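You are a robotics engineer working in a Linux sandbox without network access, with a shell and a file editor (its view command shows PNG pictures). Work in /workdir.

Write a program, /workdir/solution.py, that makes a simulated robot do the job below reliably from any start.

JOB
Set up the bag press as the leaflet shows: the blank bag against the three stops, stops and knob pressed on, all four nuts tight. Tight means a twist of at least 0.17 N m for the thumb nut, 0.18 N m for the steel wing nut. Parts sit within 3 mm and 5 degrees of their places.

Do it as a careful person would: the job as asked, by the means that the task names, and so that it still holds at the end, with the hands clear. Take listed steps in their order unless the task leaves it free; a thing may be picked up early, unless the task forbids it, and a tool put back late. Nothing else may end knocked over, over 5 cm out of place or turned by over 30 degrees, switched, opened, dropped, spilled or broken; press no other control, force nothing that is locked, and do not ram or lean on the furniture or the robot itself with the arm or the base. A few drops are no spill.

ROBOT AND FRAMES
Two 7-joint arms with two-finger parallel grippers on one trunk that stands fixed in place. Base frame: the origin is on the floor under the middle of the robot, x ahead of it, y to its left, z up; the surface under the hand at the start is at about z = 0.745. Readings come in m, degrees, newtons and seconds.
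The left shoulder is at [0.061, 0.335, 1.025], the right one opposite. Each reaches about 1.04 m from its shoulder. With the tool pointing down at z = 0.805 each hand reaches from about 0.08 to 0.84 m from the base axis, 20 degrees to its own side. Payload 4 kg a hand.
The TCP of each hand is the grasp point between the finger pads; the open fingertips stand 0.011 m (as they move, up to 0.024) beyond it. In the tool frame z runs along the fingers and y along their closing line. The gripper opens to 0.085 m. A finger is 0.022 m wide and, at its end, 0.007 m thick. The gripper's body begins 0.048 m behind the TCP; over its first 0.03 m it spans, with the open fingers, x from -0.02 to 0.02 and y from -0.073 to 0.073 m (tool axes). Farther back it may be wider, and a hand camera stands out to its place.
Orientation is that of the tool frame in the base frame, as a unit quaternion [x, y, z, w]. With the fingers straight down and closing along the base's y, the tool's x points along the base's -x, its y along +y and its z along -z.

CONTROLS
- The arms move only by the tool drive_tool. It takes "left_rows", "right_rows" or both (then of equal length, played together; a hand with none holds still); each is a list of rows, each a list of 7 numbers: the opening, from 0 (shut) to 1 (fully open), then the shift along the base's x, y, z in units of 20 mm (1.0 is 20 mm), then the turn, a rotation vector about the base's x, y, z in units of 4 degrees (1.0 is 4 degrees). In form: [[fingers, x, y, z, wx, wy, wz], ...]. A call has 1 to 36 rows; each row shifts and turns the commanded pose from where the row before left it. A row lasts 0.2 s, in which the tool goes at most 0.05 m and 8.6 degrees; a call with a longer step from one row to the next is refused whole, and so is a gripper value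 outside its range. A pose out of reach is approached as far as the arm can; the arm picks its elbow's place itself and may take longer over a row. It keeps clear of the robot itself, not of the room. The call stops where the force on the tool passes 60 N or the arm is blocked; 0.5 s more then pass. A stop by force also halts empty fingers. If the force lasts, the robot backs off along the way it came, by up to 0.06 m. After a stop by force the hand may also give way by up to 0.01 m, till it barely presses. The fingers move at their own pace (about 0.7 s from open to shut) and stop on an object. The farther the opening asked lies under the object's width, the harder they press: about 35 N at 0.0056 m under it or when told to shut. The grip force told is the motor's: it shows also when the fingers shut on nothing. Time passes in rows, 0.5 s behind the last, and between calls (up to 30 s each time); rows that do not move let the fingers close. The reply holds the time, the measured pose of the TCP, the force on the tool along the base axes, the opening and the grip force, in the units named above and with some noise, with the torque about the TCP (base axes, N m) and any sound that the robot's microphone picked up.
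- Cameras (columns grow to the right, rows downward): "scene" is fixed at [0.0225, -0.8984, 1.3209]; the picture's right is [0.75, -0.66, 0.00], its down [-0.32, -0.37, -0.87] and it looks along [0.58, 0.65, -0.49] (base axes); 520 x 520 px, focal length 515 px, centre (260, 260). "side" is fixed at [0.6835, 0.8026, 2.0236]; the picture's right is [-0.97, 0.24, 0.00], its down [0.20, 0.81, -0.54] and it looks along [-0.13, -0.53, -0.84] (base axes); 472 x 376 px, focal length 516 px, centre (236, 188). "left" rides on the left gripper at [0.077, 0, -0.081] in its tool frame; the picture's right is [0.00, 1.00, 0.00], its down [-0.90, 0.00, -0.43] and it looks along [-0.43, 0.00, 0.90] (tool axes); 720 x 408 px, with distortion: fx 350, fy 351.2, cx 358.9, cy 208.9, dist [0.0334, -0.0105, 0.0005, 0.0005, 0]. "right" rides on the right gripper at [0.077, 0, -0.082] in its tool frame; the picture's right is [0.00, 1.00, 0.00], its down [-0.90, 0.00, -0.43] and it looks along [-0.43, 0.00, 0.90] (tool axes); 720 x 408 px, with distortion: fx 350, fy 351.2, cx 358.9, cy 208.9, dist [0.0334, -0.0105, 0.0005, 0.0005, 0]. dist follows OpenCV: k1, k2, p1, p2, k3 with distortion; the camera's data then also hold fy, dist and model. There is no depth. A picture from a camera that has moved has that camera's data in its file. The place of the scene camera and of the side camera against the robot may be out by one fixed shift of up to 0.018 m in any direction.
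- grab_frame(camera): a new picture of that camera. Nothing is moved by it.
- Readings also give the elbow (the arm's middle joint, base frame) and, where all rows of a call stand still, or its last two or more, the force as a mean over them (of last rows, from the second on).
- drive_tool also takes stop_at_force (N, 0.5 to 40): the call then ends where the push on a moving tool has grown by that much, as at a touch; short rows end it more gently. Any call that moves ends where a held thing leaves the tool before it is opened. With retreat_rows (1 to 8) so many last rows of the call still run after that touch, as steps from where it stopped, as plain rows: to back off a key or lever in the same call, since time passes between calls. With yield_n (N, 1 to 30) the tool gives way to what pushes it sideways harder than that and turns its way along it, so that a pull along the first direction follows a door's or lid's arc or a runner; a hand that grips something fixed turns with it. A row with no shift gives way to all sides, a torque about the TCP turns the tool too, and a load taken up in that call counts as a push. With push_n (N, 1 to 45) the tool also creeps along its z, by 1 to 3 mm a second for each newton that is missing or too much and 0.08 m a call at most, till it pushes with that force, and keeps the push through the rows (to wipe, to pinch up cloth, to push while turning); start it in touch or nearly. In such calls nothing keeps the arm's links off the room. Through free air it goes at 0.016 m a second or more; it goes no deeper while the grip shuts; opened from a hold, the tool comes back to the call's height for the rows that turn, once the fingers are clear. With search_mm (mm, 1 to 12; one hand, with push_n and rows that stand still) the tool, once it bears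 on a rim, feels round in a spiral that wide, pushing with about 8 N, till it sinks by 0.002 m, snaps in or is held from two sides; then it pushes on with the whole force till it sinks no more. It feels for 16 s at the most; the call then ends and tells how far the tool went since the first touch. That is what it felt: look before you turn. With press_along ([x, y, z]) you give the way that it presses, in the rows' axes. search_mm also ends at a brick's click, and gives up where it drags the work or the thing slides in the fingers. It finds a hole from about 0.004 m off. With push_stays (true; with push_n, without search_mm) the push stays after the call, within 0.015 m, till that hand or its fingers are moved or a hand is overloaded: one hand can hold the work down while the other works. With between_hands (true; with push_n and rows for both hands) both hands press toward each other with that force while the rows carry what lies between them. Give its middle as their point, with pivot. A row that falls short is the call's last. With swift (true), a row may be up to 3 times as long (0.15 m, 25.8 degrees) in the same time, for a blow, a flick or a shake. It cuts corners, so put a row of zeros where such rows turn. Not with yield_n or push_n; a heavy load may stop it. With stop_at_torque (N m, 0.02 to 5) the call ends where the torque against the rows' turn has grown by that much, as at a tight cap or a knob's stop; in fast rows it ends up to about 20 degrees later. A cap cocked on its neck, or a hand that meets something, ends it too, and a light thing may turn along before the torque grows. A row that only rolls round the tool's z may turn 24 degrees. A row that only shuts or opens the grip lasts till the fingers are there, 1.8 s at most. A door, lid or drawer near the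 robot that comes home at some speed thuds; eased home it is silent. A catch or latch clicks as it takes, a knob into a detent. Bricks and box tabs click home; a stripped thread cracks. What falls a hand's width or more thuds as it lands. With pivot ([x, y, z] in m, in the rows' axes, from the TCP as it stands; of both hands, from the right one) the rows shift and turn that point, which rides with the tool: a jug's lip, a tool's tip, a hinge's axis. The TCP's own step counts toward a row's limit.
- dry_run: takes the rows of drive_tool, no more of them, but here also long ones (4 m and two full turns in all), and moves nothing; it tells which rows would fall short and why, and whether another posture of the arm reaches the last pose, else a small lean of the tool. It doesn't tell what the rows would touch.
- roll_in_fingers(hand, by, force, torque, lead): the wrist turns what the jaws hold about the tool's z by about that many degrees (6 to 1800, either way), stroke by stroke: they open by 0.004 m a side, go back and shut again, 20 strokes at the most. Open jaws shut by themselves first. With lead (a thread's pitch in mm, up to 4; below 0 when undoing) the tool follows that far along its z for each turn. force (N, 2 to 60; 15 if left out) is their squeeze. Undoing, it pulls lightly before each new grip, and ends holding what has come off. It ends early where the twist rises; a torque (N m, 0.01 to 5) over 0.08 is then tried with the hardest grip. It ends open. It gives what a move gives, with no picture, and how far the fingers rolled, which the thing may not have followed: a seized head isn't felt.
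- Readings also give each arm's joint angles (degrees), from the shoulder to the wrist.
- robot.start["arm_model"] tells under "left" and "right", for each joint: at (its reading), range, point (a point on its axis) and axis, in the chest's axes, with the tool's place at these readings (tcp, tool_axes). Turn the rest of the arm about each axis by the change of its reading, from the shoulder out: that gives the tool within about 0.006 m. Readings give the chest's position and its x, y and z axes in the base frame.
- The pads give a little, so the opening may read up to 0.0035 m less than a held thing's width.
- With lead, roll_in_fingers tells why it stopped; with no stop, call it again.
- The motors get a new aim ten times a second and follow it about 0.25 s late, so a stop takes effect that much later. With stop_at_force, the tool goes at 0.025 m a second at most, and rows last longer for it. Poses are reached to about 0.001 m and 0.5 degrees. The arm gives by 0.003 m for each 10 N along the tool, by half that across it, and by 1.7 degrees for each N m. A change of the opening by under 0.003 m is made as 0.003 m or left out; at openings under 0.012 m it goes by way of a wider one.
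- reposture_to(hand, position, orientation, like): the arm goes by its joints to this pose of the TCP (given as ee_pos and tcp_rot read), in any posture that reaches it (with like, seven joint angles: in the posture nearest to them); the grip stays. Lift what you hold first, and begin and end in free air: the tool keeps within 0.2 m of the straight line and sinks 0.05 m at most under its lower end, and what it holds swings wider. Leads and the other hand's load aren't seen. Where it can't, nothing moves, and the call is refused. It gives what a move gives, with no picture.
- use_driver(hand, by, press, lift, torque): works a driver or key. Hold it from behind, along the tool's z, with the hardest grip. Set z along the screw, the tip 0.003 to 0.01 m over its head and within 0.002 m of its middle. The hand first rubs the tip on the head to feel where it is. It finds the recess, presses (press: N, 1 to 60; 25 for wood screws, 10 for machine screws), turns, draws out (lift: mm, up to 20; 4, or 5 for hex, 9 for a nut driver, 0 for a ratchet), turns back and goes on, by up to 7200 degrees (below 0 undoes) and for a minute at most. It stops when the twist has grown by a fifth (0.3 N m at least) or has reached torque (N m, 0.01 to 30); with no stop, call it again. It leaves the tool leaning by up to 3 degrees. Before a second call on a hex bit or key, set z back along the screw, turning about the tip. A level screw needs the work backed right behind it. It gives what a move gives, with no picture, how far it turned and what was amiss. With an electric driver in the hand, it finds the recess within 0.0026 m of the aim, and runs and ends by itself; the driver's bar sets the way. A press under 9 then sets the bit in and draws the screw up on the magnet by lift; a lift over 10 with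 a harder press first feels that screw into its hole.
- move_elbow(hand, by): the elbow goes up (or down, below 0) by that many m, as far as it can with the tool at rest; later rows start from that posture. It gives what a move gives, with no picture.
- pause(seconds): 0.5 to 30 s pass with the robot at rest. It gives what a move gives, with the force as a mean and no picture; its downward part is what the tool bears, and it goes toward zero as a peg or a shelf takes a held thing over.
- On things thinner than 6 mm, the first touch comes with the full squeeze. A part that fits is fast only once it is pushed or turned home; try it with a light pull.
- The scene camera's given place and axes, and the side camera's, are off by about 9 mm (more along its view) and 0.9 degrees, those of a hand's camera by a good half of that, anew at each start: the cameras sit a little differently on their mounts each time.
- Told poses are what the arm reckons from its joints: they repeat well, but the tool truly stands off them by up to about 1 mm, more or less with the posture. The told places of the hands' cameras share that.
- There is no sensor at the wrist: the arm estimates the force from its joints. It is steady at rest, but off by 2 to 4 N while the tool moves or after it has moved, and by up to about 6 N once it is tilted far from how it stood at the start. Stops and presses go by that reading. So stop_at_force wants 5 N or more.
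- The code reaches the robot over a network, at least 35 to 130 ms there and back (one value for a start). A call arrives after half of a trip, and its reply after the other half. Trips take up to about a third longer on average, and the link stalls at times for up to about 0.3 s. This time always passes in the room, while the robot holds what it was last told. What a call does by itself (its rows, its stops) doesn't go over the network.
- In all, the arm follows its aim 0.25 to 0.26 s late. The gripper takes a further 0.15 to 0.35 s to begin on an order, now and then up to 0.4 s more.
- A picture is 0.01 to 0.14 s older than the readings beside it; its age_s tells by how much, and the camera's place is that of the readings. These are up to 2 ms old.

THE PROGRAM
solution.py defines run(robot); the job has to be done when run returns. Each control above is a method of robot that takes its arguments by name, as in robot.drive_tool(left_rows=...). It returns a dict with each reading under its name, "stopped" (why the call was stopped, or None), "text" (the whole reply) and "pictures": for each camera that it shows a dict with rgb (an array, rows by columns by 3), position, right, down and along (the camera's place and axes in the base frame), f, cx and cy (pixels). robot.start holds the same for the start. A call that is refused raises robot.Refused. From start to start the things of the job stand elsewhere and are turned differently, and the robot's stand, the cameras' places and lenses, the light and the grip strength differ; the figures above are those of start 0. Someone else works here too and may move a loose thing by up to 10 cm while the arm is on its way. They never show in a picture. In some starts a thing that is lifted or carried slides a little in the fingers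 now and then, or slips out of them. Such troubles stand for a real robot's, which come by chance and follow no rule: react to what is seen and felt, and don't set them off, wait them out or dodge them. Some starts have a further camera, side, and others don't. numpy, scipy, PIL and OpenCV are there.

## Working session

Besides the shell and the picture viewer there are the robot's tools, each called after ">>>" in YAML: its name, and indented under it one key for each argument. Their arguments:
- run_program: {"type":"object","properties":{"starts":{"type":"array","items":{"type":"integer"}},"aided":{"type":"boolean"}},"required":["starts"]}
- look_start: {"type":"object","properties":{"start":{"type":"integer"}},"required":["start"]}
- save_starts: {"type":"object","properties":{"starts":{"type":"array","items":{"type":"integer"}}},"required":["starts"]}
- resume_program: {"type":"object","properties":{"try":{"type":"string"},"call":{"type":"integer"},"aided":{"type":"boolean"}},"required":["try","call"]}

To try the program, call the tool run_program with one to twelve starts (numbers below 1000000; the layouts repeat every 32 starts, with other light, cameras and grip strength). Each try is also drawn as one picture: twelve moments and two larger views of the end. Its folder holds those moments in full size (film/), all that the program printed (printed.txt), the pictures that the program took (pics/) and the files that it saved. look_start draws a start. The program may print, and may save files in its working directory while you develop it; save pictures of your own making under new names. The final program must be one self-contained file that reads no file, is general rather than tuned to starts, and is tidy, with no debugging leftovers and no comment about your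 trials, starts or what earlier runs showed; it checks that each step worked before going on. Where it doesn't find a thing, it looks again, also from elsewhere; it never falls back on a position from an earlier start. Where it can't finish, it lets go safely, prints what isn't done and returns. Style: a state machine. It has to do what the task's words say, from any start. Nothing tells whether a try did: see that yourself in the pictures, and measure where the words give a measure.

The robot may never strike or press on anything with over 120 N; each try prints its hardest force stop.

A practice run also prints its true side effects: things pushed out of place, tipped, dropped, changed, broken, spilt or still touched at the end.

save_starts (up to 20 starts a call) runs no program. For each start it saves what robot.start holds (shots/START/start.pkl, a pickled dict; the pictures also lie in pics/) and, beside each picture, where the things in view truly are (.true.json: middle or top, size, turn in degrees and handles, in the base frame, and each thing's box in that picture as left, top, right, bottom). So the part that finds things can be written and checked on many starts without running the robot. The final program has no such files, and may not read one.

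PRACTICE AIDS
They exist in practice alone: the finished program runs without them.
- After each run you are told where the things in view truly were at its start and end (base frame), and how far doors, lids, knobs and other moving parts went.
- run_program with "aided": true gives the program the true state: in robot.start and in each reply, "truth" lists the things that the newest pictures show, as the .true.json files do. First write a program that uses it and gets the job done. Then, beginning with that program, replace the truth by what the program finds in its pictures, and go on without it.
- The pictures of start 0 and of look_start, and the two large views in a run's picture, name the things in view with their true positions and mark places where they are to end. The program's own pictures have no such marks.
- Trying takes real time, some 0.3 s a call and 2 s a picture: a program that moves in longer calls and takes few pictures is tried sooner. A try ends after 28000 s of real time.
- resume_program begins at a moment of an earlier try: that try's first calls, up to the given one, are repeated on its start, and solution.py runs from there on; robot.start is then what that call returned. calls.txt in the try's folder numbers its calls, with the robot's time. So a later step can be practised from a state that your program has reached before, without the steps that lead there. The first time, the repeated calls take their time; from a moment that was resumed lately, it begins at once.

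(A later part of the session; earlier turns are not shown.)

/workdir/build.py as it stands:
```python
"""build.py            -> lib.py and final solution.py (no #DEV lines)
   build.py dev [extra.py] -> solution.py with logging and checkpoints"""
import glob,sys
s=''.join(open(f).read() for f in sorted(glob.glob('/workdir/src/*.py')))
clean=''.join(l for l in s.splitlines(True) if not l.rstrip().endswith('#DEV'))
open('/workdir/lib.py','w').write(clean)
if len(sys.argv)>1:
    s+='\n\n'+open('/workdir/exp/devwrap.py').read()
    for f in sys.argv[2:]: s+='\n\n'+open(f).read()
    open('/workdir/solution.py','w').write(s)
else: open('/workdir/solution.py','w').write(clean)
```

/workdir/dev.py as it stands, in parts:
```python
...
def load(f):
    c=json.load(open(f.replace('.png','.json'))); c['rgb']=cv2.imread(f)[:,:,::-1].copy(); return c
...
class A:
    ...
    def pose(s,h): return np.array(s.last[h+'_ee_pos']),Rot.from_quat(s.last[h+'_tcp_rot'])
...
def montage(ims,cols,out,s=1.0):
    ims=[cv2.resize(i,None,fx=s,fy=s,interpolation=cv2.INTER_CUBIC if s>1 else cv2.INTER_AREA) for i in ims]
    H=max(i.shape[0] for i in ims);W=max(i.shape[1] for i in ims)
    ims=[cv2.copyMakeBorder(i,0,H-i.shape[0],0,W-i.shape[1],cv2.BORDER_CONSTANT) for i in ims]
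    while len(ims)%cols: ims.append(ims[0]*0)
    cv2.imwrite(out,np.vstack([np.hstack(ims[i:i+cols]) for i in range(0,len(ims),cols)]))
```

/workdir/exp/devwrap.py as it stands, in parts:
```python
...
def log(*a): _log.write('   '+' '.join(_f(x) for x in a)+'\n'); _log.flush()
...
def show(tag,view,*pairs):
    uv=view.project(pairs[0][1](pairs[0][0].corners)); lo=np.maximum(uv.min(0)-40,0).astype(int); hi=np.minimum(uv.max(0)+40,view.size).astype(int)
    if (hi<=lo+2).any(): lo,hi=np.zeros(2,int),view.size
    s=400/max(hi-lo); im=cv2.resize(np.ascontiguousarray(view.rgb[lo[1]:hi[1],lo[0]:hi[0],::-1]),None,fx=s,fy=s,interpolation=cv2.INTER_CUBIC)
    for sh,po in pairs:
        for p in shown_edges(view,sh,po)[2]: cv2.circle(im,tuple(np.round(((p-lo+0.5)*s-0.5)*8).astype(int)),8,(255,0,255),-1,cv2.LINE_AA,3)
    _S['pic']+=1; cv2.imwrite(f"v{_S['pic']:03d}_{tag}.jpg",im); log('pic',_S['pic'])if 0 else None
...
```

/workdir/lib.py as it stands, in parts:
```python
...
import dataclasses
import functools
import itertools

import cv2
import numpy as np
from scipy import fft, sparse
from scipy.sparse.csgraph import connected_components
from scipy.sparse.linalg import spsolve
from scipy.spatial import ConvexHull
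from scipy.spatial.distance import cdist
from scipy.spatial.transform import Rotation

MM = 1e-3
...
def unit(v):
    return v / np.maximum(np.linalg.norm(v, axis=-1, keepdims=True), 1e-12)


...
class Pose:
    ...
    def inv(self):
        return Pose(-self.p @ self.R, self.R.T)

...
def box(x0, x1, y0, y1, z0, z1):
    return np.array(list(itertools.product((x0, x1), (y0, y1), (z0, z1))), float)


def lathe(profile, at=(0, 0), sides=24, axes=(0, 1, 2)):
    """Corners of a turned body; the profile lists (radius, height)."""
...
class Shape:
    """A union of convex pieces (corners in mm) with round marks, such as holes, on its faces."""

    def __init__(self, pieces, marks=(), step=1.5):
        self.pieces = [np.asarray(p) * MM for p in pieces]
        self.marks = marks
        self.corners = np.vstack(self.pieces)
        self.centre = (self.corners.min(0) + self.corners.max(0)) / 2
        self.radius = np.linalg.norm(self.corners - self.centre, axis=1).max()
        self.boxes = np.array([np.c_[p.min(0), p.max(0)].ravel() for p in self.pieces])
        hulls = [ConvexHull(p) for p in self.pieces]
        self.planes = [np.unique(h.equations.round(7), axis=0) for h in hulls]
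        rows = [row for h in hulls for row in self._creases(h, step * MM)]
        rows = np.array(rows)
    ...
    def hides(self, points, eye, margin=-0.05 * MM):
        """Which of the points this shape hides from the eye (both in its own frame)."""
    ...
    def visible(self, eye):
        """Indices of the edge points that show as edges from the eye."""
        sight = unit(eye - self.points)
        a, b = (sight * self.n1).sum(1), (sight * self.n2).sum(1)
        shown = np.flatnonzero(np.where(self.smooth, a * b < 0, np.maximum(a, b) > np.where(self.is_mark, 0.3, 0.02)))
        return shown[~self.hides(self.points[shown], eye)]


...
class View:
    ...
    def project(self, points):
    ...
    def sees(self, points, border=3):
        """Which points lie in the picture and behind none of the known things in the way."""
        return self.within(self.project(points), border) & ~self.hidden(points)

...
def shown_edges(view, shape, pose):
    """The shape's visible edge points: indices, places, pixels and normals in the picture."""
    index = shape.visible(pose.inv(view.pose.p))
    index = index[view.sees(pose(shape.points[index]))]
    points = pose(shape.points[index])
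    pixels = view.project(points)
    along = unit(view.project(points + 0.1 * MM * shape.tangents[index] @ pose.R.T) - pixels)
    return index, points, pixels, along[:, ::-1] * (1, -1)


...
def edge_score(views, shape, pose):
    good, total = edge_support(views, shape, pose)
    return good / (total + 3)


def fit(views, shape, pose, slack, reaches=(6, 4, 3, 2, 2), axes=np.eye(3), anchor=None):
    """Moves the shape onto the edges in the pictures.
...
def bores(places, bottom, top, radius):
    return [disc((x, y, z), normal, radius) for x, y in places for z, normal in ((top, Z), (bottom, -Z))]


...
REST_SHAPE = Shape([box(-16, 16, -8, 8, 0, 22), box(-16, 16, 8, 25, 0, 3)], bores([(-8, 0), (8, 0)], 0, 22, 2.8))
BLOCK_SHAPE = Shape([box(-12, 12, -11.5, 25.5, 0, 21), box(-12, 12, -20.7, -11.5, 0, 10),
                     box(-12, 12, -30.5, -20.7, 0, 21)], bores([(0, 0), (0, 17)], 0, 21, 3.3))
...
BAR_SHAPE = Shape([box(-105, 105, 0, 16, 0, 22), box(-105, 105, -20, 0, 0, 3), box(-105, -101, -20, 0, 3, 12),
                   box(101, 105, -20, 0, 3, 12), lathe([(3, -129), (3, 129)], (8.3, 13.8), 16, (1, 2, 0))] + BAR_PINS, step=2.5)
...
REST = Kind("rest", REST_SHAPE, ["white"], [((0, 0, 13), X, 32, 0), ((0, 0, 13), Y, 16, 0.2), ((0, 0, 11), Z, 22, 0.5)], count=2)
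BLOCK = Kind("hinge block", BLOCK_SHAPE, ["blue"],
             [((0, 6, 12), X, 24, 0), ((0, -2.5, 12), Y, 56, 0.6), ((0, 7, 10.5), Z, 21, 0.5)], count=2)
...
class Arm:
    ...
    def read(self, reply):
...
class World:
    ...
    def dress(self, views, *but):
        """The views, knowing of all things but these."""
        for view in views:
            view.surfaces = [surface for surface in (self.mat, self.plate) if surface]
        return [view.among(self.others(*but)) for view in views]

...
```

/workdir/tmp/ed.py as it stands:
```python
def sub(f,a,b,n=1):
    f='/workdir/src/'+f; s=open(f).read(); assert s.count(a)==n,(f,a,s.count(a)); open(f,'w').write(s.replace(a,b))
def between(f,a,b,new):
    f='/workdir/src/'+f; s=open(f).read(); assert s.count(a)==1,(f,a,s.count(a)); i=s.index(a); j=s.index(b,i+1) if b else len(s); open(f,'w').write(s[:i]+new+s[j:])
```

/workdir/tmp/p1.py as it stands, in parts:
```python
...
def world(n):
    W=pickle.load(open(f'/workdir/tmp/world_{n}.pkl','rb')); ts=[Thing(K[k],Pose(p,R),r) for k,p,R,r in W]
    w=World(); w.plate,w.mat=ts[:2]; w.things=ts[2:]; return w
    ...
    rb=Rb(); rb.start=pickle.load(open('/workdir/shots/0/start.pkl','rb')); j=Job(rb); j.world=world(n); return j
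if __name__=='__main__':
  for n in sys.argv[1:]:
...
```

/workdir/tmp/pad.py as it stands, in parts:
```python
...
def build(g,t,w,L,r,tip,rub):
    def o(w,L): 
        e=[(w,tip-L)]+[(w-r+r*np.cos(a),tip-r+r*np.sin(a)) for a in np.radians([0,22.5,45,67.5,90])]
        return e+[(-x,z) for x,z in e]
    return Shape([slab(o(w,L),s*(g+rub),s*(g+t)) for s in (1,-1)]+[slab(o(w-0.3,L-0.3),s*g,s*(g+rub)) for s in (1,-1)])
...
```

View /workdir/start0/pics/000_side.png

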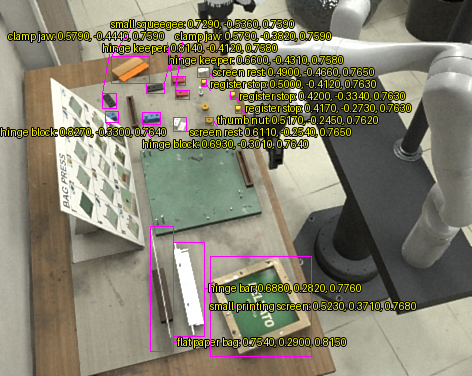

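```bash
cd /workdir && ls runs/019_start74/pics | head -20; sed -n 36,60p runs/019_start74/calls.txt | cut -c1-220; cat meas.py | head -80; cat mon.py; cat py
```

```text
000_left.json
000_left.png
000_right.json
000_right.png
000_scene.json
000_scene.png
000_side.json
000_side.png
003_left.json
003_left.png
006_right.json
006_right.png
008_left.json
008_left.png
011_left.json
011_left.png
013_left.json
013_left.png
016_left.json
016_left.png
36 75.1 s drive_tool
37 75.2 s grab_frame
38 108.8 s drive_tool
39 108.9 s grab_frame
40 110.1 s drive_tool
41 110.2 s grab_frame
42 112.5 s drive_tool
43 112.7 s grab_frame
44 113.5 s drive_tool
45 115.7 s drive_tool
46 116.9 s drive_tool
47 118.3 s drive_tool
48 121.9 s drive_tool
49 122.0 s grab_frame
50 126.1 s drive_tool
51 129.1 s reposture_to
52 129.9 s drive_tool
53 130.7 s reposture_to
54 131.6 s drive_tool
55 132.4 s reposture_to
56 133.8 s drive_tool
57 138.0 s drive_tool
58 140.2 s drive_tool
59 141.5 s drive_tool
60 142.7 s drive_tool
import sys,pickle; sys.path.insert(0,'/workdir'); sys.path.insert(0,'/workdir/src')
from a_geom import *
from dev import montage, load
def baviews(h): 
    V=[View(c) for c in pickle.load(open(f'/workdir/tmp/ba_{h}.pkl','rb'))]
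    return V
def draw(view,shape,pose,s=4,pad=10,extra=(),gain=1.0):
    uv=view.project(pose(shape.corners)); lo=np.maximum(uv.min(0)-pad,0).astype(int); hi=np.minimum(uv.max(0)+pad,view.size).astype(int)
    if (hi<=lo+2).any(): return np.zeros((10,10,3),np.uint8)
    if s>20: s=s/max(hi-lo)
    im=cv2.resize(cv2.convertScaleAbs(view.rgb[lo[1]:hi[1],lo[0]:hi[0],::-1],alpha=gain),None,fx=s,fy=s,interpolation=cv2.INTER_CUBIC)
    for sh,po in [(shape,pose)]+list(extra):
      for p in shown_edges(view,sh,po)[2]:
        cv2.circle(im,tuple(np.round(((p-lo+0.5)*s-0.5)*8).astype(int)),8,(255,0,255),-1,cv2.LINE_AA,3)
    return im
def near(V,shape,pose,n=6,dmax=0.3,vmax=275):
    c=pose(shape.centre); L=[v for v in V if v.within(v.project(c),20) and v.project(c)[1]<vmax and np.linalg.norm(v.pose.p-c)<dmax]
    return sorted(L,key=lambda v:np.linalg.norm(v.pose.p-c))[:n]
def tune(build,th,insts,slack=(5,5,5,.01,.01,5),passes=3,fixed=(),rng=(1.5,0.7,0.4)):
    th=dict(th)
    for it in range(passes):
        sh=build(**th)
        insts=[(V,fit(V,sh,p,slack,(8,6,4,3,2,2) if it==0 else (3,2,2))) for V,p in insts]
        for k in th:
            if k in fixed: continue
            ds=np.linspace(-1,1,9)*min(rng[min(it,len(rng)-1)],max(0.4*abs(th[k]),0.3)); sc=[]
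            for d in ds:
                s=build(**{**th,k:th[k]+d}); sc.append(sum(edge_score(V,s,p) for V,p in insts))
            th[k]=round(th[k]+ds[np.argmax(sc)],2)
    sh=build(**th)
    insts=[(V,fit(V,sh,p,slack,(2,2))) for V,p in insts]
    print({k:float(v) for k,v in th.items()})
    for V,p in insts: print('  ',len(V),np.round(p.p,4),round(p.yaw,2),round(p.tilt,2),round(edge_score(V,sh,p),3))
    return sh,insts
def ortho(v,frame,x0,x1,y0,y1,res=0.25,grid=10,gain=1.0):
    """picture of the plane z=0 of frame; columns = x, rows = -y (mm)"""
    gx,gy=np.meshgrid(np.arange(x0,x1,res),np.arange(y1,y0,-res))
    uv=v.project(frame(np.stack([gx,gy,gx*0],-1)*MM)).astype(np.float32)
    im=cv2.convertScaleAbs(cv2.remap(v.rgb[:,:,::-1],uv[...,0],uv[...,1],cv2.INTER_CUBIC),alpha=gain)
    for x in range(int(np.ceil(x0/grid))*grid,int(x1),grid):
        c=int(round((x-x0)/res)); im[::4,c]=(0,255,255); cv2.putText(im,str(x),(c+1,10),0,0.35,(0,0,255))
    for y in range(int(np.ceil(y0/grid+.01))*grid,int(y1),grid):
        c=int(round((y1-y)/res)); im[c,::4]=(0,255,255); cv2.putText(im,str(y),(0,c-1),0,0.35,(0,0,255))
    return im
import sys,glob,cv2
from dev import montage
fs=[f for a in sys.argv[3:] for f in sorted(glob.glob(a))]
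montage([cv2.imread(f) for f in fs],int(sys.argv[1]),'/workdir/tmp/a.png',float(sys.argv[2]))
print([f.split('/')[-1] for f in fs])
#!/bin/bash
rm -f /workdir/tmp/a.png
PYTHONPATH=$PYTHONPATH:/workdir:/workdir/src OMP_NUM_THREADS=1 OPENBLAS_NUM_THREADS=1 exec python3 "$@"
```

```bash
cd /workdir && cat runs/019_start74/printed.txt | cut -c1-400 | head -40; cat runs/019_start74/pics/0*48_right.json 2>/dev/null | head -30; ls runs/019_start74/film
```

```text
stop: the arm found no way
hinge bar: it does not sit at its place
hinge bar: it does not sit at its place
left 13 t 540 real 572 calls 277
{"position": [0.6582, -0.2017, 1.0764], "right": [-0.4977, 0.8673, -0.001], "down": [0.7066, 0.4061, 0.5795], "along": [0.503, 0.2877, -0.8149], "f": 350.0, "cx": 358.9, "cy": 208.9, "fy": 351.2, "dist": [0.0334, -0.0105, 0.0005, 0.0005, 0], "model": "radial", "age_s": 0.018}00_0s.png
01_30s.png
02_50s.png
03_75s.png
04_129s.png
05_155s.png
06_193s.png
07_230s.png
08_299s.png
09_380s.png
10_450s.png
11_540s.png
```

```bash
cd /workdir && cat > rv.py <<'EOF'
"""reload a dev run: job at a checkpoint, views at calls"""
import sys,os,glob,json,pickle,re
import lib; from lib import *
from dev import montage
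_KINDS={k.name:k for k in list(vars(lib).values()) if isinstance(k,Kind)}
_CLS={c.__name__:c for c in (Pose,Thing,World,Arm,Step,Transfer)}
def _unpack(o,memo):
    if isinstance(o,tuple) and o and isinstance(o[0],str) and o[0]=='@kind': return _KINDS[o[1]]
    if isinstance(o,dict) and '@cls' in o:
        if id(o) not in memo:
            x=memo[id(o)]=object.__new__(_CLS[o['@cls']]); vars(x).update({k:_unpack(v,memo) for k,v in o.items() if k!='@cls'})
            if isinstance(x,Thing): x.shape=x.kind.shape
        return memo[id(o)]
    if isinstance(o,(list,tuple)): return type(o)(_unpack(v,memo) for v in o)
    return o
def R(run): return run if '/' in run else '/workdir/runs/'+run
def job(run,call):
    name,d=pickle.load(open(f'{R(run)}/ck_{call:04d}.pkl','rb')); memo={}
    j=object.__new__(Job); vars(j).update({k:_unpack(v,memo) for k,v in d.items()}); j.name=name; return j
def cks(run): return [int(f[-8:-4]) for f in sorted(glob.glob(R(run)+'/ck_*.pkl'))]
def pics(run,lo=0,hi=10**6):
    out=[]
    for f in sorted(glob.glob(R(run)+'/pics/*.png')):
        n,cam=os.path.basename(f)[:-4].split('_')[:2]
        if lo<int(n)<=hi and cam in('left','right'): out.append((int(n),cam))
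    return sorted(out)
def picture(run,n,cam):
    f=f'{R(run)}/pics/{n:03d}_{cam}'; p=json.load(open(f+'.json')); p['rgb']=cv2.imread(f+'.png')[:,:,::-1].copy(); return p
def view(j,run,n,cam,opening=None):
    a=[a for a in j.arms if a.side==cam][0]; return a.view(picture(run,n,cam),opening)
def states(run):
    out=[]
    for l in open(R(run)+'/log.txt'):
        m=re.match(r'(\w+) (.*?) ?#(\d+) t(\d+) v(\d+)',l)
        if m: out.append((m[1],m[2],int(m[3])))
    return out
def draw(view,pairs,s=400,pad=12,gain=1.0,dots=True):
    uv=view.project(pairs[0][1](pairs[0][0].corners)); lo=np.maximum(uv.min(0)-pad,0).astype(int); hi=np.minimum(uv.max(0)+pad,view.size).astype(int)
    if (hi<=lo+2).any(): return np.zeros((10,10,3),np.uint8)
    if s>20: s=s/max(hi-lo)
    im=cv2.resize(cv2.convertScaleAbs(view.rgb[lo[1]:hi[1],lo[0]:hi[0],::-1],alpha=gain),None,fx=s,fy=s,interpolation=cv2.INTER_CUBIC)
    for (sh,po),c in zip(pairs*dots,[(255,0,255),(0,255,255),(0,0,255)]*9):
        for p in shown_edges(view,sh,po)[2]: cv2.circle(im,tuple(np.round(((p-lo+0.5)*s-0.5)*8).astype(int)),8,c,-1,cv2.LINE_AA,3)
    return im
def save(ims,cols,scale=1): montage(ims,cols,'/workdir/tmp/a.png',scale)
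np.set_printoptions(precision=2,suppress=True,linewidth=200)
EOF
cd tmp && cat > e1.py <<'EOF'
from ed import *
sub('a_geom.py','''    """A union of convex pieces (corners in mm) with round marks, such as holes, on its faces."""

    def __init__(self, pieces, marks=(), step=1.5):
        self.pieces = [np.asarray(p) * MM for p in pieces]
        self.marks = marks''','''    """A union of convex pieces (corners in mm) whose edges are rounded by the fillet, with round marks on its faces."""

    def __init__(self, pieces, marks=(), step=1.5, fillet=0.0):
        self.pieces = [np.asarray(p) * MM for p in pieces]
        self.marks, self.fillet = marks, fillet * MM''')
sub('a_geom.py','''        """Indices of the edge points that show as edges from the eye."""
        sight = unit(eye - self.points)
        a, b = (sight * self.n1).sum(1), (sight * self.n2).sum(1)
        shown = np.flatnonzero(np.where(self.smooth, a * b < 0, np.maximum(a, b) > np.where(self.is_mark, 0.3, 0.02)))
        return shown[~self.hides(self.points[shown], eye)]
''','''        """The edge points that show as edges from the eye: their indices, and where on the fillet they show."""
        sight = unit(eye - self.points)
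        a, b = (sight * self.n1).sum(1), (sight * self.n2).sum(1)
        shown = np.flatnonzero(np.where(self.smooth, a * b < 0, np.maximum(a, b) > np.where(self.is_mark, 0.3, 0.02)))
        shown = shown[~self.hides(self.points[shown], eye)]
        n1, n2, a, b = self.n1[shown], self.n2[shown], a[shown, None], b[shown, None]
        outward = unit(np.where(a * b < 0, np.abs(b) * n1 + np.abs(a) * n2, n1 + n2))
        return shown, self.points[shown] + self.fillet * (outward - (n1 + n2) / (1 + (n1 * n2).sum(1, keepdims=True)))
''')
sub('a_geom.py','''    index = shape.visible(pose.inv(view.pose.p))
    index = index[view.sees(pose(shape.points[index]))]
    points = pose(shape.points[index])
''','''    index, points = shape.visible(pose.inv(view.pose.p))
    seen = view.sees(pose(points))
    index, points = index[seen], pose(points[seen])
''')
EOF
python3 e1.py && cd .. && python3 build.py dev && cat > tmp/h1.py <<'EOF'
from rv import *
ims=[]
for run in ('019_start74','019_start94','019_start85'):
    seen=set()
    for st,kind,n in states(run):
        if st=='carry' and kind not in seen and n<400:
            seen.add(kind)
            j=job(run,n); pc=pics(run,n)[0]; v=view(j,run,*pc); t=j.thing
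            ims.append(draw(v,[(t.shape,v.hand@t.in_hand)],480,dots=False))
save(ims,4,.8)
EOF
./py tmp/h1.py
```

```text
(no output)
```

View /workdir/tmp/a.png

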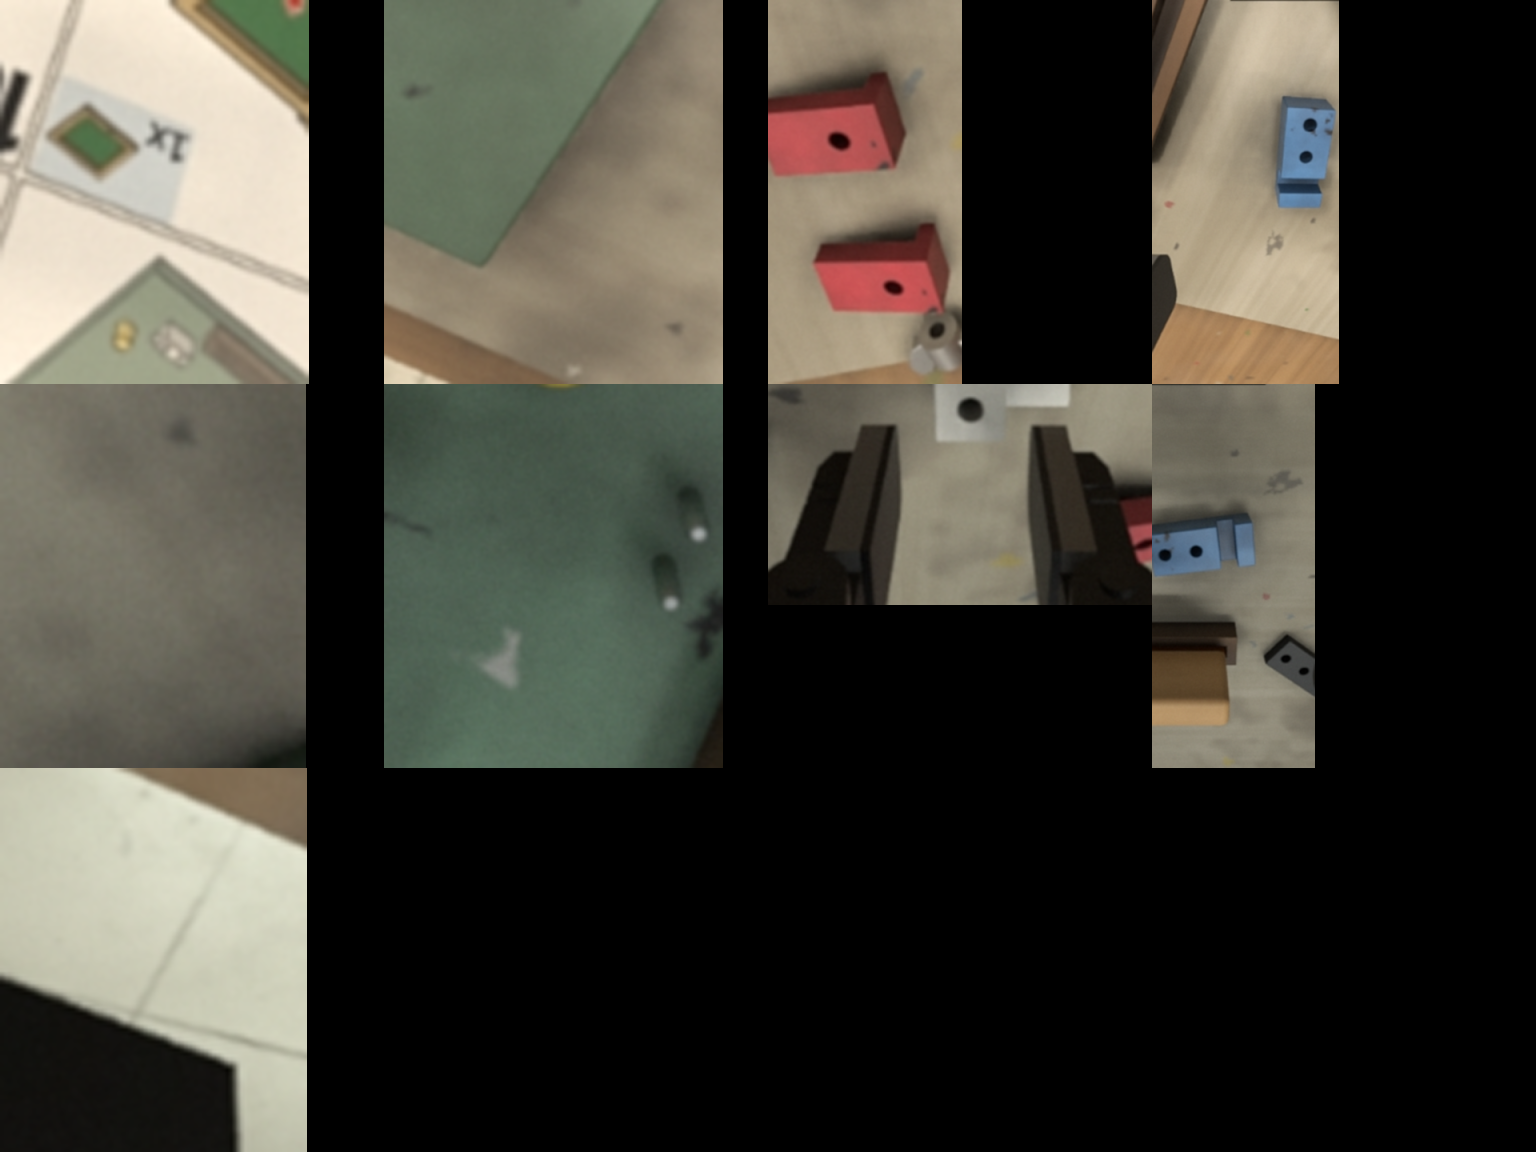

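```bash
cd /workdir && grep -c grab_frame runs/019_start74/calls.txt; ls runs/019_start74/pics/*.png | wc -l; ls runs/019_start74/pics/*.png | sed 's/.*\///' | tr '\n' ' ' | cut -c1-700; grep grab_frame runs/019_start74/calls.txt | cut -d' ' -f1 | tr '\n' ' '; head -8 runs/019_start74/calls.txt
```

```text
78
82
000_left.png 000_right.png 000_scene.png 000_side.png 003_left.png 006_right.png 008_left.png 011_left.png 013_left.png 016_left.png 018_left.png 021_left.png 023_left.png 026_left.png 030_right.png 033_right.png 035_right.png 038_right.png 040_right.png 043_right.png 045_right.png 048_right.png 051_right.png 053_right.png 055_right.png 063_right.png 079_right.png 081_right.png 083_right.png 090_right.png 107_right.png 109_right.png 112_right.png 114_right.png 116_right.png 123_right.png 138_right.png 141_right.png 143_right.png 145_right.png 147_right.png 154_right.png 170_right.png 172_right.png 174_right.png 176_right.png 178_right.png 185_right.png 193_right.png 195_right.png 197_right.p
2 4 6 8 10 12 14 16 18 20 23 25 27 29 31 33 35 37 39 41 43 49 62 64 66 72 86 88 90 92 94 100 114 116 118 120 122 128 142 144 146 148 150 156 163 165 167 169 171 177 184 186 188 190 192 198 205 207 210 212 216 222 229 231 234 236 238 244 259 261 263 265 267 269 271 273 275 277 1 8.2 s reposture_to
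2 8.2 s grab_frame
3 16.1 s reposture_to
4 16.2 s grab_frame
5 20.2 s drive_tool
6 20.3 s grab_frame
7 23.5 s drive_tool
8 23.6 s grab_frame
```

```bash
cd /workdir && python3 - <<'EOF'
s=open('rv.py').read()
a=s.index('def pics('); b=s.index('def view(')
s=s[:a]+'''import functools
@functools.cache
def _map(run):
    calls=[int(l.split()[0]) for l in open(R(run)+'/calls.txt') if 'grab_frame' in l]
    fs=sorted(glob.glob(R(run)+'/pics/*.png'),key=lambda f:int(os.path.basename(f).split('_')[0]))
    fs=[f for f in fs if not os.path.basename(f).startswith('000_')]
    return dict(zip(calls[len(calls)-len(fs):],fs))
def pics(run,lo=0,hi=10**6):
    return [(n,f[:-4].split('_')[-1]) for n,f in _map(run).items() if lo<n<=hi and f[:-4].split('_')[-1] in('left','right')]
def picture(run,n,cam):
    f=_map(run)[n][:-4]; p=json.load(open(f+'.json')); p['rgb']=cv2.imread(f+'.png')[:,:,::-1].copy(); return p
'''+s[b:]
open('rv.py','w').write(s)
EOF
./py tmp/h1.py
```

```text
(no output)
```

View /workdir/tmp/a.png

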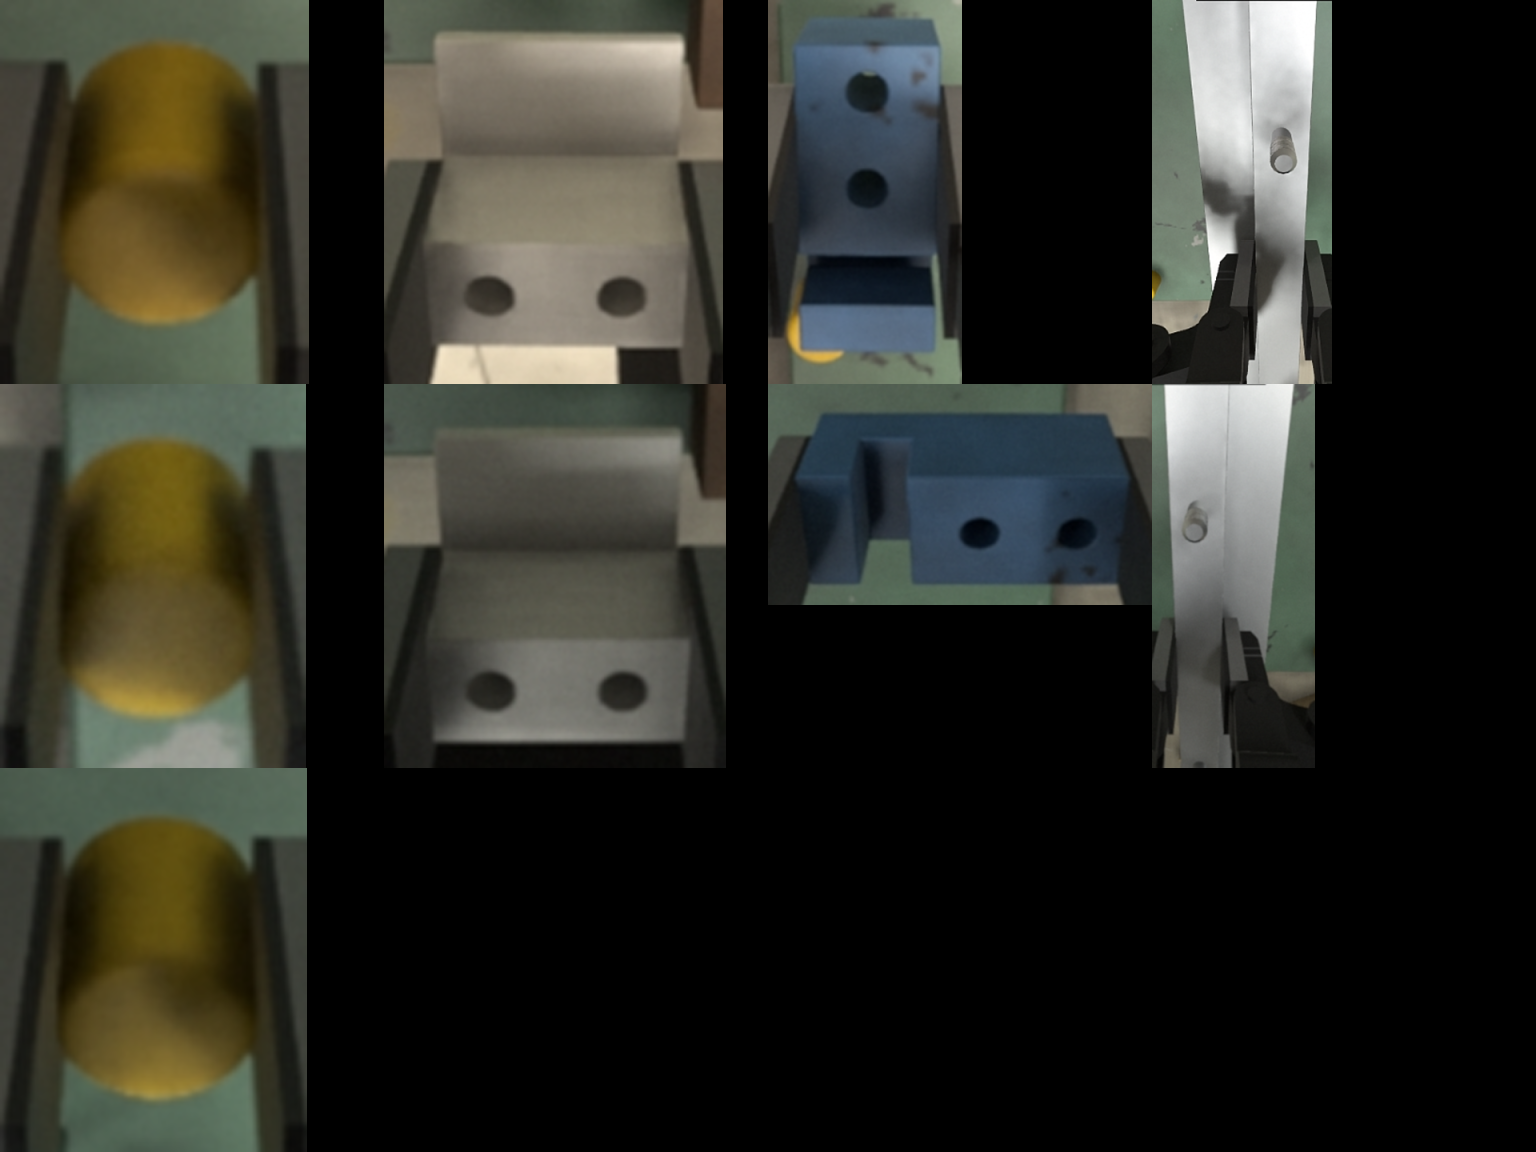

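```bash
cd /workdir && python3 - <<'EOF'
import json,glob
seen={}
for f in sorted(glob.glob('shots/*/pics/*side.true.json')+glob.glob('shots/*/pics/*scene.true.json'))[:40]:
    d=json.load(open(f)); d=d if isinstance(d,list) else d.get('things',d)
    for t in d:
        seen.setdefault(t['name'],[]).append(t)
for k,v in seen.items(): print(k,len(v),{a:b for a,b in v[0].items() if a not in('name','box')})
EOF
cat > tmp/h2.py <<'EOF'
from rv import *
H={}
for run in ('019_start74','019_start94','019_start85'):
    for st,kind,n in states(run):
        if st=='carry' and n<400:
            j=job(run,n); pc=pics(run,n)[0]; v=view(j,run,*pc); t=j.thing
            H.setdefault(kind,[]).append((run[-2:],n,v,v.hand@t.in_hand))
def report(kind,sh):
    out=[]
    for r,n,v,e in H[kind]:
        ax=v.hand.R
        p=fit([v],sh,e,(1,0.05,0.02,0.02,0.1,0.02),(5,3,2,2),ax); q=fit([v],sh,p,(5,0.05,5,0.05,.1,0.05),(5,3,2,2,2),ax)
        out.append(np.r_[(ax.T@(p.p-e.p)/MM)[0],edge_score([v],sh,p),(ax.T@(q.p-e.p)/MM)[[0,2]],edge_score([v],sh,q)])
    return np.array(out)
if __name__=='__main__':
  for f in (0,.5,1,1.5,2):
    sh=Shape([lathe([(9,0),(9,18)],sides=48)],fillet=f); o=report('stop',sh); print(f,o.mean(0),o.std(0))
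  print(o)
  for k,sh in (('rest',REST_SHAPE),('hinge block',BLOCK_SHAPE),('hinge bar',BAR_SHAPE)): print(k); print(report(k,sh))
EOF
./py tmp/h2.py
```

```text
screen rest 80 {'centre': [0.611, -0.254, 0.765], 'size': [0.032, 0.033, 0.022], 'yaw': 60.0, 'tilt': 0, 'foot_top_z': [0.754, 0.776]}
hinge block 80 {'centre': [0.827, -0.33, 0.764], 'size': [0.024, 0.056, 0.021], 'yaw': 106.0, 'tilt': 0, 'foot_top_z': [0.754, 0.775]}
hinge bar 40 {'centre': [0.688, 0.282, 0.776], 'size': [0.258, 0.036, 0.044], 'yaw': -90.0, 'tilt': 0, 'foot_top_z': [0.754, 0.798]}
hinge keeper 80 {'centre': [0.814, -0.412, 0.758], 'size': [0.024, 0.056, 0.009], 'yaw': 20.0, 'tilt': 0, 'foot_top_z': [0.754, 0.763]}
flat paper bag 40 {'centre': [0.754, 0.29, 0.815], 'size': [0.29, 0.115, 0.001], 'yaw': -90.0, 'tilt': 93, 'foot_top_z': [0.758, 0.873]}
small printing screen 40 {'centre': [0.523, 0.371, 0.768], 'size': [0.2, 0.19, 0.029], 'yaw': 98.0, 'tilt': 0, 'foot_top_z': [0.754, 0.783]}
clamp jaw 80 {'centre': [0.579, -0.382, 0.759], 'size': [0.024, 0.04, 0.017], 'yaw': -90.0, 'tilt': 13, 'foot_top_z': [0.746, 0.772]}
small squeegee 40 {'centre': [0.729, -0.536, 0.759], 'size': [0.112, 0.018, 0.066], 'yaw': -147.0, 'tilt': 90, 'foot_top_z': [0.745, 0.772]}
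register stop 120 {'centre': [0.417, -0.273, 0.763], 'size': [0.018, 0.018, 0.018], 'yaw': -64.0, 'tilt': 0, 'foot_top_z': [0.754, 0.772]}
thumb nut 40 {'centre': [0.517, -0.245, 0.762], 'size': [0.024, 0.024, 0.016], 'yaw': -90.0, 'tilt': 0, 'foot_top_z': [0.754, 0.77]}
0 [ 0.16  0.39 -2.65  4.15  0.65] [0.56 0.04 0.98 0.33 0.06]
0.5 [ 0.3   0.4  -1.55  2.71  0.64] [0.49 0.06 0.92 0.26 0.05]
1 [ 0.42  0.54 -0.4   1.24  0.63] [0.65 0.09 0.9  0.27 0.05]
1.5 [ 0.47  0.59  0.75 -0.25  0.62] [0.69 0.09 0.9  0.31 0.05]
2 [ 0.39  0.47  1.92 -1.75  0.6 ] [0.52 0.09 0.91 0.36 0.05]
[[ 0.9   0.38  2.82 -1.94  0.53]
 [ 1.08  0.38  2.9  -1.95  0.53]
 [ 0.41  0.17  3.57 -1.82  0.62]
 [ 1.4   0.39  3.1  -1.79  0.57]
 [ 0.33  0.49  1.05 -1.16  0.55]
 [-0.22  0.58  0.39 -0.96  0.63]
 [-0.53  0.58  0.01 -0.75  0.58]
 [ 0.35  0.39  2.71 -2.37  0.56]
 [ 0.92  0.41  2.66 -1.79  0.57]
 [ 0.91  0.45  2.82 -1.99  0.6 ]
 [ 0.65  0.53  2.13 -1.72  0.61]
 [ 0.51  0.46  2.53 -2.01  0.61]
 [ 0.75  0.53  2.   -1.81  0.62]
 [-0.11  0.41  1.88 -2.06  0.56]
 [ 0.11  0.47  1.61 -1.84  0.56]
 [ 0.24  0.59  1.16 -1.29  0.66]
 [ 0.19  0.53  1.53 -1.97  0.67]
 [-0.49  0.54  0.48 -1.47  0.62]
 [-0.19  0.55  0.92 -1.74  0.65]
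 [ 0.4   0.44  1.49 -1.62  0.57]
 [ 0.55  0.53  2.03 -1.67  0.67]
 [-0.5   0.59  0.78 -1.56  0.68]
 [-0.08  0.52  1.22 -1.97  0.67]
 [ 1.23  0.49  2.97 -2.    0.66]
 [ 0.27  0.43  2.41 -2.12  0.53]
 [ 0.55  0.4   2.41 -1.91  0.55]
 [ 0.78  0.43  2.14 -1.98  0.59]]
rest
[[ 0.59  0.58 -0.06  1.1   0.65]
 [ 0.52  0.63  0.13  0.65  0.66]
 [-1.05  0.68 -1.71  0.96  0.74]
 [ 1.01  0.52 -0.8   2.44  0.63]]
hinge block
[[ 1.49  0.57  0.85  0.62  0.62]
 [ 0.68  0.5  -0.77  1.63  0.72]
 [-0.57  0.43 -2.32  2.05  0.53]
 [-0.86  0.49  0.25 -1.19  0.52]]
hinge bar
[[-0.15  0.79 -0.19  0.06  0.8 ]
 [-0.07  0.12  2.59 -9.02  0.57]]
```

```bash
cd /workdir && cat > tmp/h3.py <<'EOF'
from h2 import *
ims=[]
for k,sh in (('rest',REST_SHAPE),('hinge block',BLOCK_SHAPE)):
    for r,n,v,e in H[k]:
        p=fit([v],sh,e,(1,0.05,0.02,0.02,0.1,0.02),(5,3,2,2),v.hand.R)
        ims.append(draw(v,[(sh,p)],560,gain=1.3))
save(ims,4,.75)
EOF
PYTHONPATH=tmp ./py tmp/h3.py
```

```text
Traceback (most recent call last):
  File "/workdir/tmp/h3.py", line 1, in <module>
    from h2 import *
  File "/workdir/tmp/h2.py", line 1, in <module>
    from rv import *
  File "/workdir/rv.py", line 3, in <module>
    import lib; from lib import *
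    ^^^^^^^^^^
  File "/workdir/lib.py", line 12, in <module>
    import cv2
ModuleNotFoundError: No module named 'cv2'
```

View /workdir/tmp/a.png

```text
The path /workdir/tmp/a.png does not exist. Please provide a valid path.
```

```bash
cd /workdir && ./py tmp/h3.py
```

```text
(no output)
```

View /workdir/tmp/a.png

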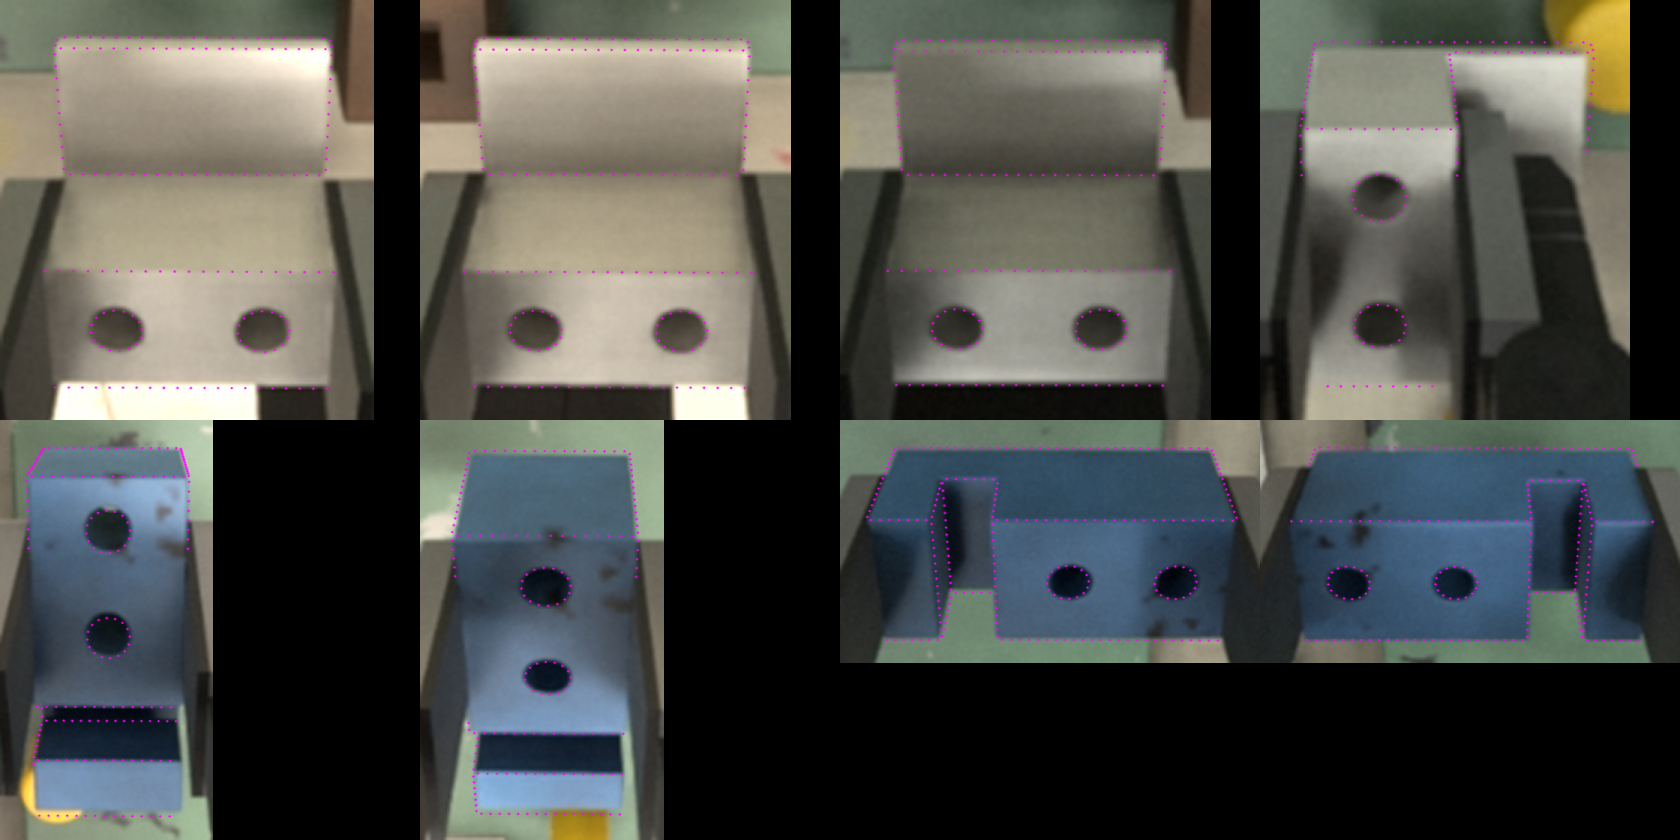

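```bash
cd /workdir && cat >> rv.py <<'EOF'
def tune(build,th,insts,passes=3,fixed=(),rng=(1.2,0.6,0.3)):
    """insts: (views,pose,slack,axes)"""
    th=dict(th)
    for it in range(passes):
        sh=build(**th)
        insts=[(V,fit(V,sh,p,sl,(6,4,3,2,2) if it==0 else (3,2,2),ax),sl,ax) for V,p,sl,ax in insts]
        for k in th:
            if k in fixed: continue
            ds=np.linspace(-1,1,7)*rng[min(it,len(rng)-1)]; sc=[]
            for d in ds:
                s=build(**{**th,k:th[k]+d}); sc.append(sum(edge_score(V,s,p) for V,p,_,_ in insts))
            th[k]=round(th[k]+ds[np.argmax(sc)],2)
        print({k:float(v) for k,v in th.items()},round(max(sc)/len(insts),3))
    return build(**th),insts
def instances(runs,kindname,which=('carry','inspect','check')):
    out=[]
    for run in runs:
        S=states(run); C=cks(run)
        for i,(st,kind,n) in enumerate(S[:-1]):
            if kind!=kindname or st not in which or n>3000: continue
            if st=='carry':
                j=job(run,n); v=view(j,run,*pics(run,n)[0]); out.append(([v],v.hand@j.thing.in_hand,(1.5,.3,1.5,.3,1,.3),v.hand.R))
            elif st=='check':
                j=job(run,n); V=[view(j,run,*p,0.085) for p in pics(run,n,S[i+1][2])]
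                if V: out.append((j.world.dress(V,j.thing),j.thing.pose,(3,3,2,.5,.5,3),np.eye(3)))
            elif S[i+1][0]=='plan':
                c=[x for x in S[i:i+4] if x[0]=='carry']
                if c:
                    j=job(run,c[0][2]); V=[view(j,run,*p,0.085) for p in pics(run,n,S[i+1][2])]
                    out.append((j.world.dress(V,j.thing),j.thing.pose,(3,3,2,.5,.5,3),np.eye(3)))
    return out
EOF
cat > tmp/h4.py <<'EOF'
from rv import *
runs=('019_start74','019_start94')
I=instances(runs,'hinge block'); print(len(I))
def B(y0,y1,c0,c1,fl,h,w,r,f,d): return Shape([box(-w,w,c1,y1,0,h),box(-w,w,c0,c1,0,fl),box(-w,w,y0,c0,0,h)],bores([(0,0),(0,d)],0,h,r),fillet=f)
tune(B,dict(y0=-30.8,y1=25.2,c0=-21,c1=-11.8,fl=10,h=21,w=12,r=3.3,f=0,d=17),I,4)
I=instances(runs,'rest'); print(len(I))
def B(y0,y1,y2,t,h,w,r,f,d): return Shape([box(-w,w,y0,y1,0,h),box(-w,w,y1,y2,0,t)],bores([(-d,0),(d,0)],0,h,r),fillet=f)
tune(B,dict(y0=-8,y1=8,y2=25,t=3,h=22,w=16,r=2.8,f=0,d=8),I,4)
EOF
./py tmp/h4.py
```

```text
12
{'y0': -30.4, 'y1': 25.2, 'c0': -21.0, 'c1': -11.8, 'fl': 9.6, 'h': 21.0, 'w': 12.0, 'r': 3.3, 'f': 0.0, 'd': 17.4} 0.704
{'y0': -30.4, 'y1': 25.4, 'c0': -21.2, 'c1': -11.8, 'fl': 9.2, 'h': 21.0, 'w': 11.8, 'r': 3.3, 'f': 0.0, 'd': 17.4} 0.728
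{'y0': -30.4, 'y1': 25.4, 'c0': -21.2, 'c1': -11.8, 'fl': 9.2, 'h': 21.0, 'w': 11.8, 'r': 3.4, 'f': 0.0, 'd': 17.5} 0.757
{'y0': -30.4, 'y1': 25.4, 'c0': -21.2, 'c1': -11.8, 'fl': 9.2, 'h': 21.0, 'w': 11.8, 'r': 3.4, 'f': 0.0, 'd': 17.5} 0.759
12
{'y0': -8.0, 'y1': 8.0, 'y2': 25.0, 't': 3.0, 'h': 22.0, 'w': 16.0, 'r': 2.8, 'f': 0.0, 'd': 8.0} 0.745
{'y0': -8.0, 'y1': 8.0, 'y2': 25.0, 't': 2.8, 'h': 22.0, 'w': 16.0, 'r': 2.8, 'f': 0.2, 'd': 8.0} 0.749
{'y0': -8.0, 'y1': 7.9, 'y2': 24.9, 't': 2.8, 'h': 22.0, 'w': 16.0, 'r': 2.9, 'f': 0.2, 'd': 8.0} 0.759
{'y0': -8.0, 'y1': 7.9, 'y2': 24.8, 't': 2.9, 'h': 22.0, 'w': 16.0, 'r': 2.9, 'f': 0.2, 'd': 8.0} 0.758
```

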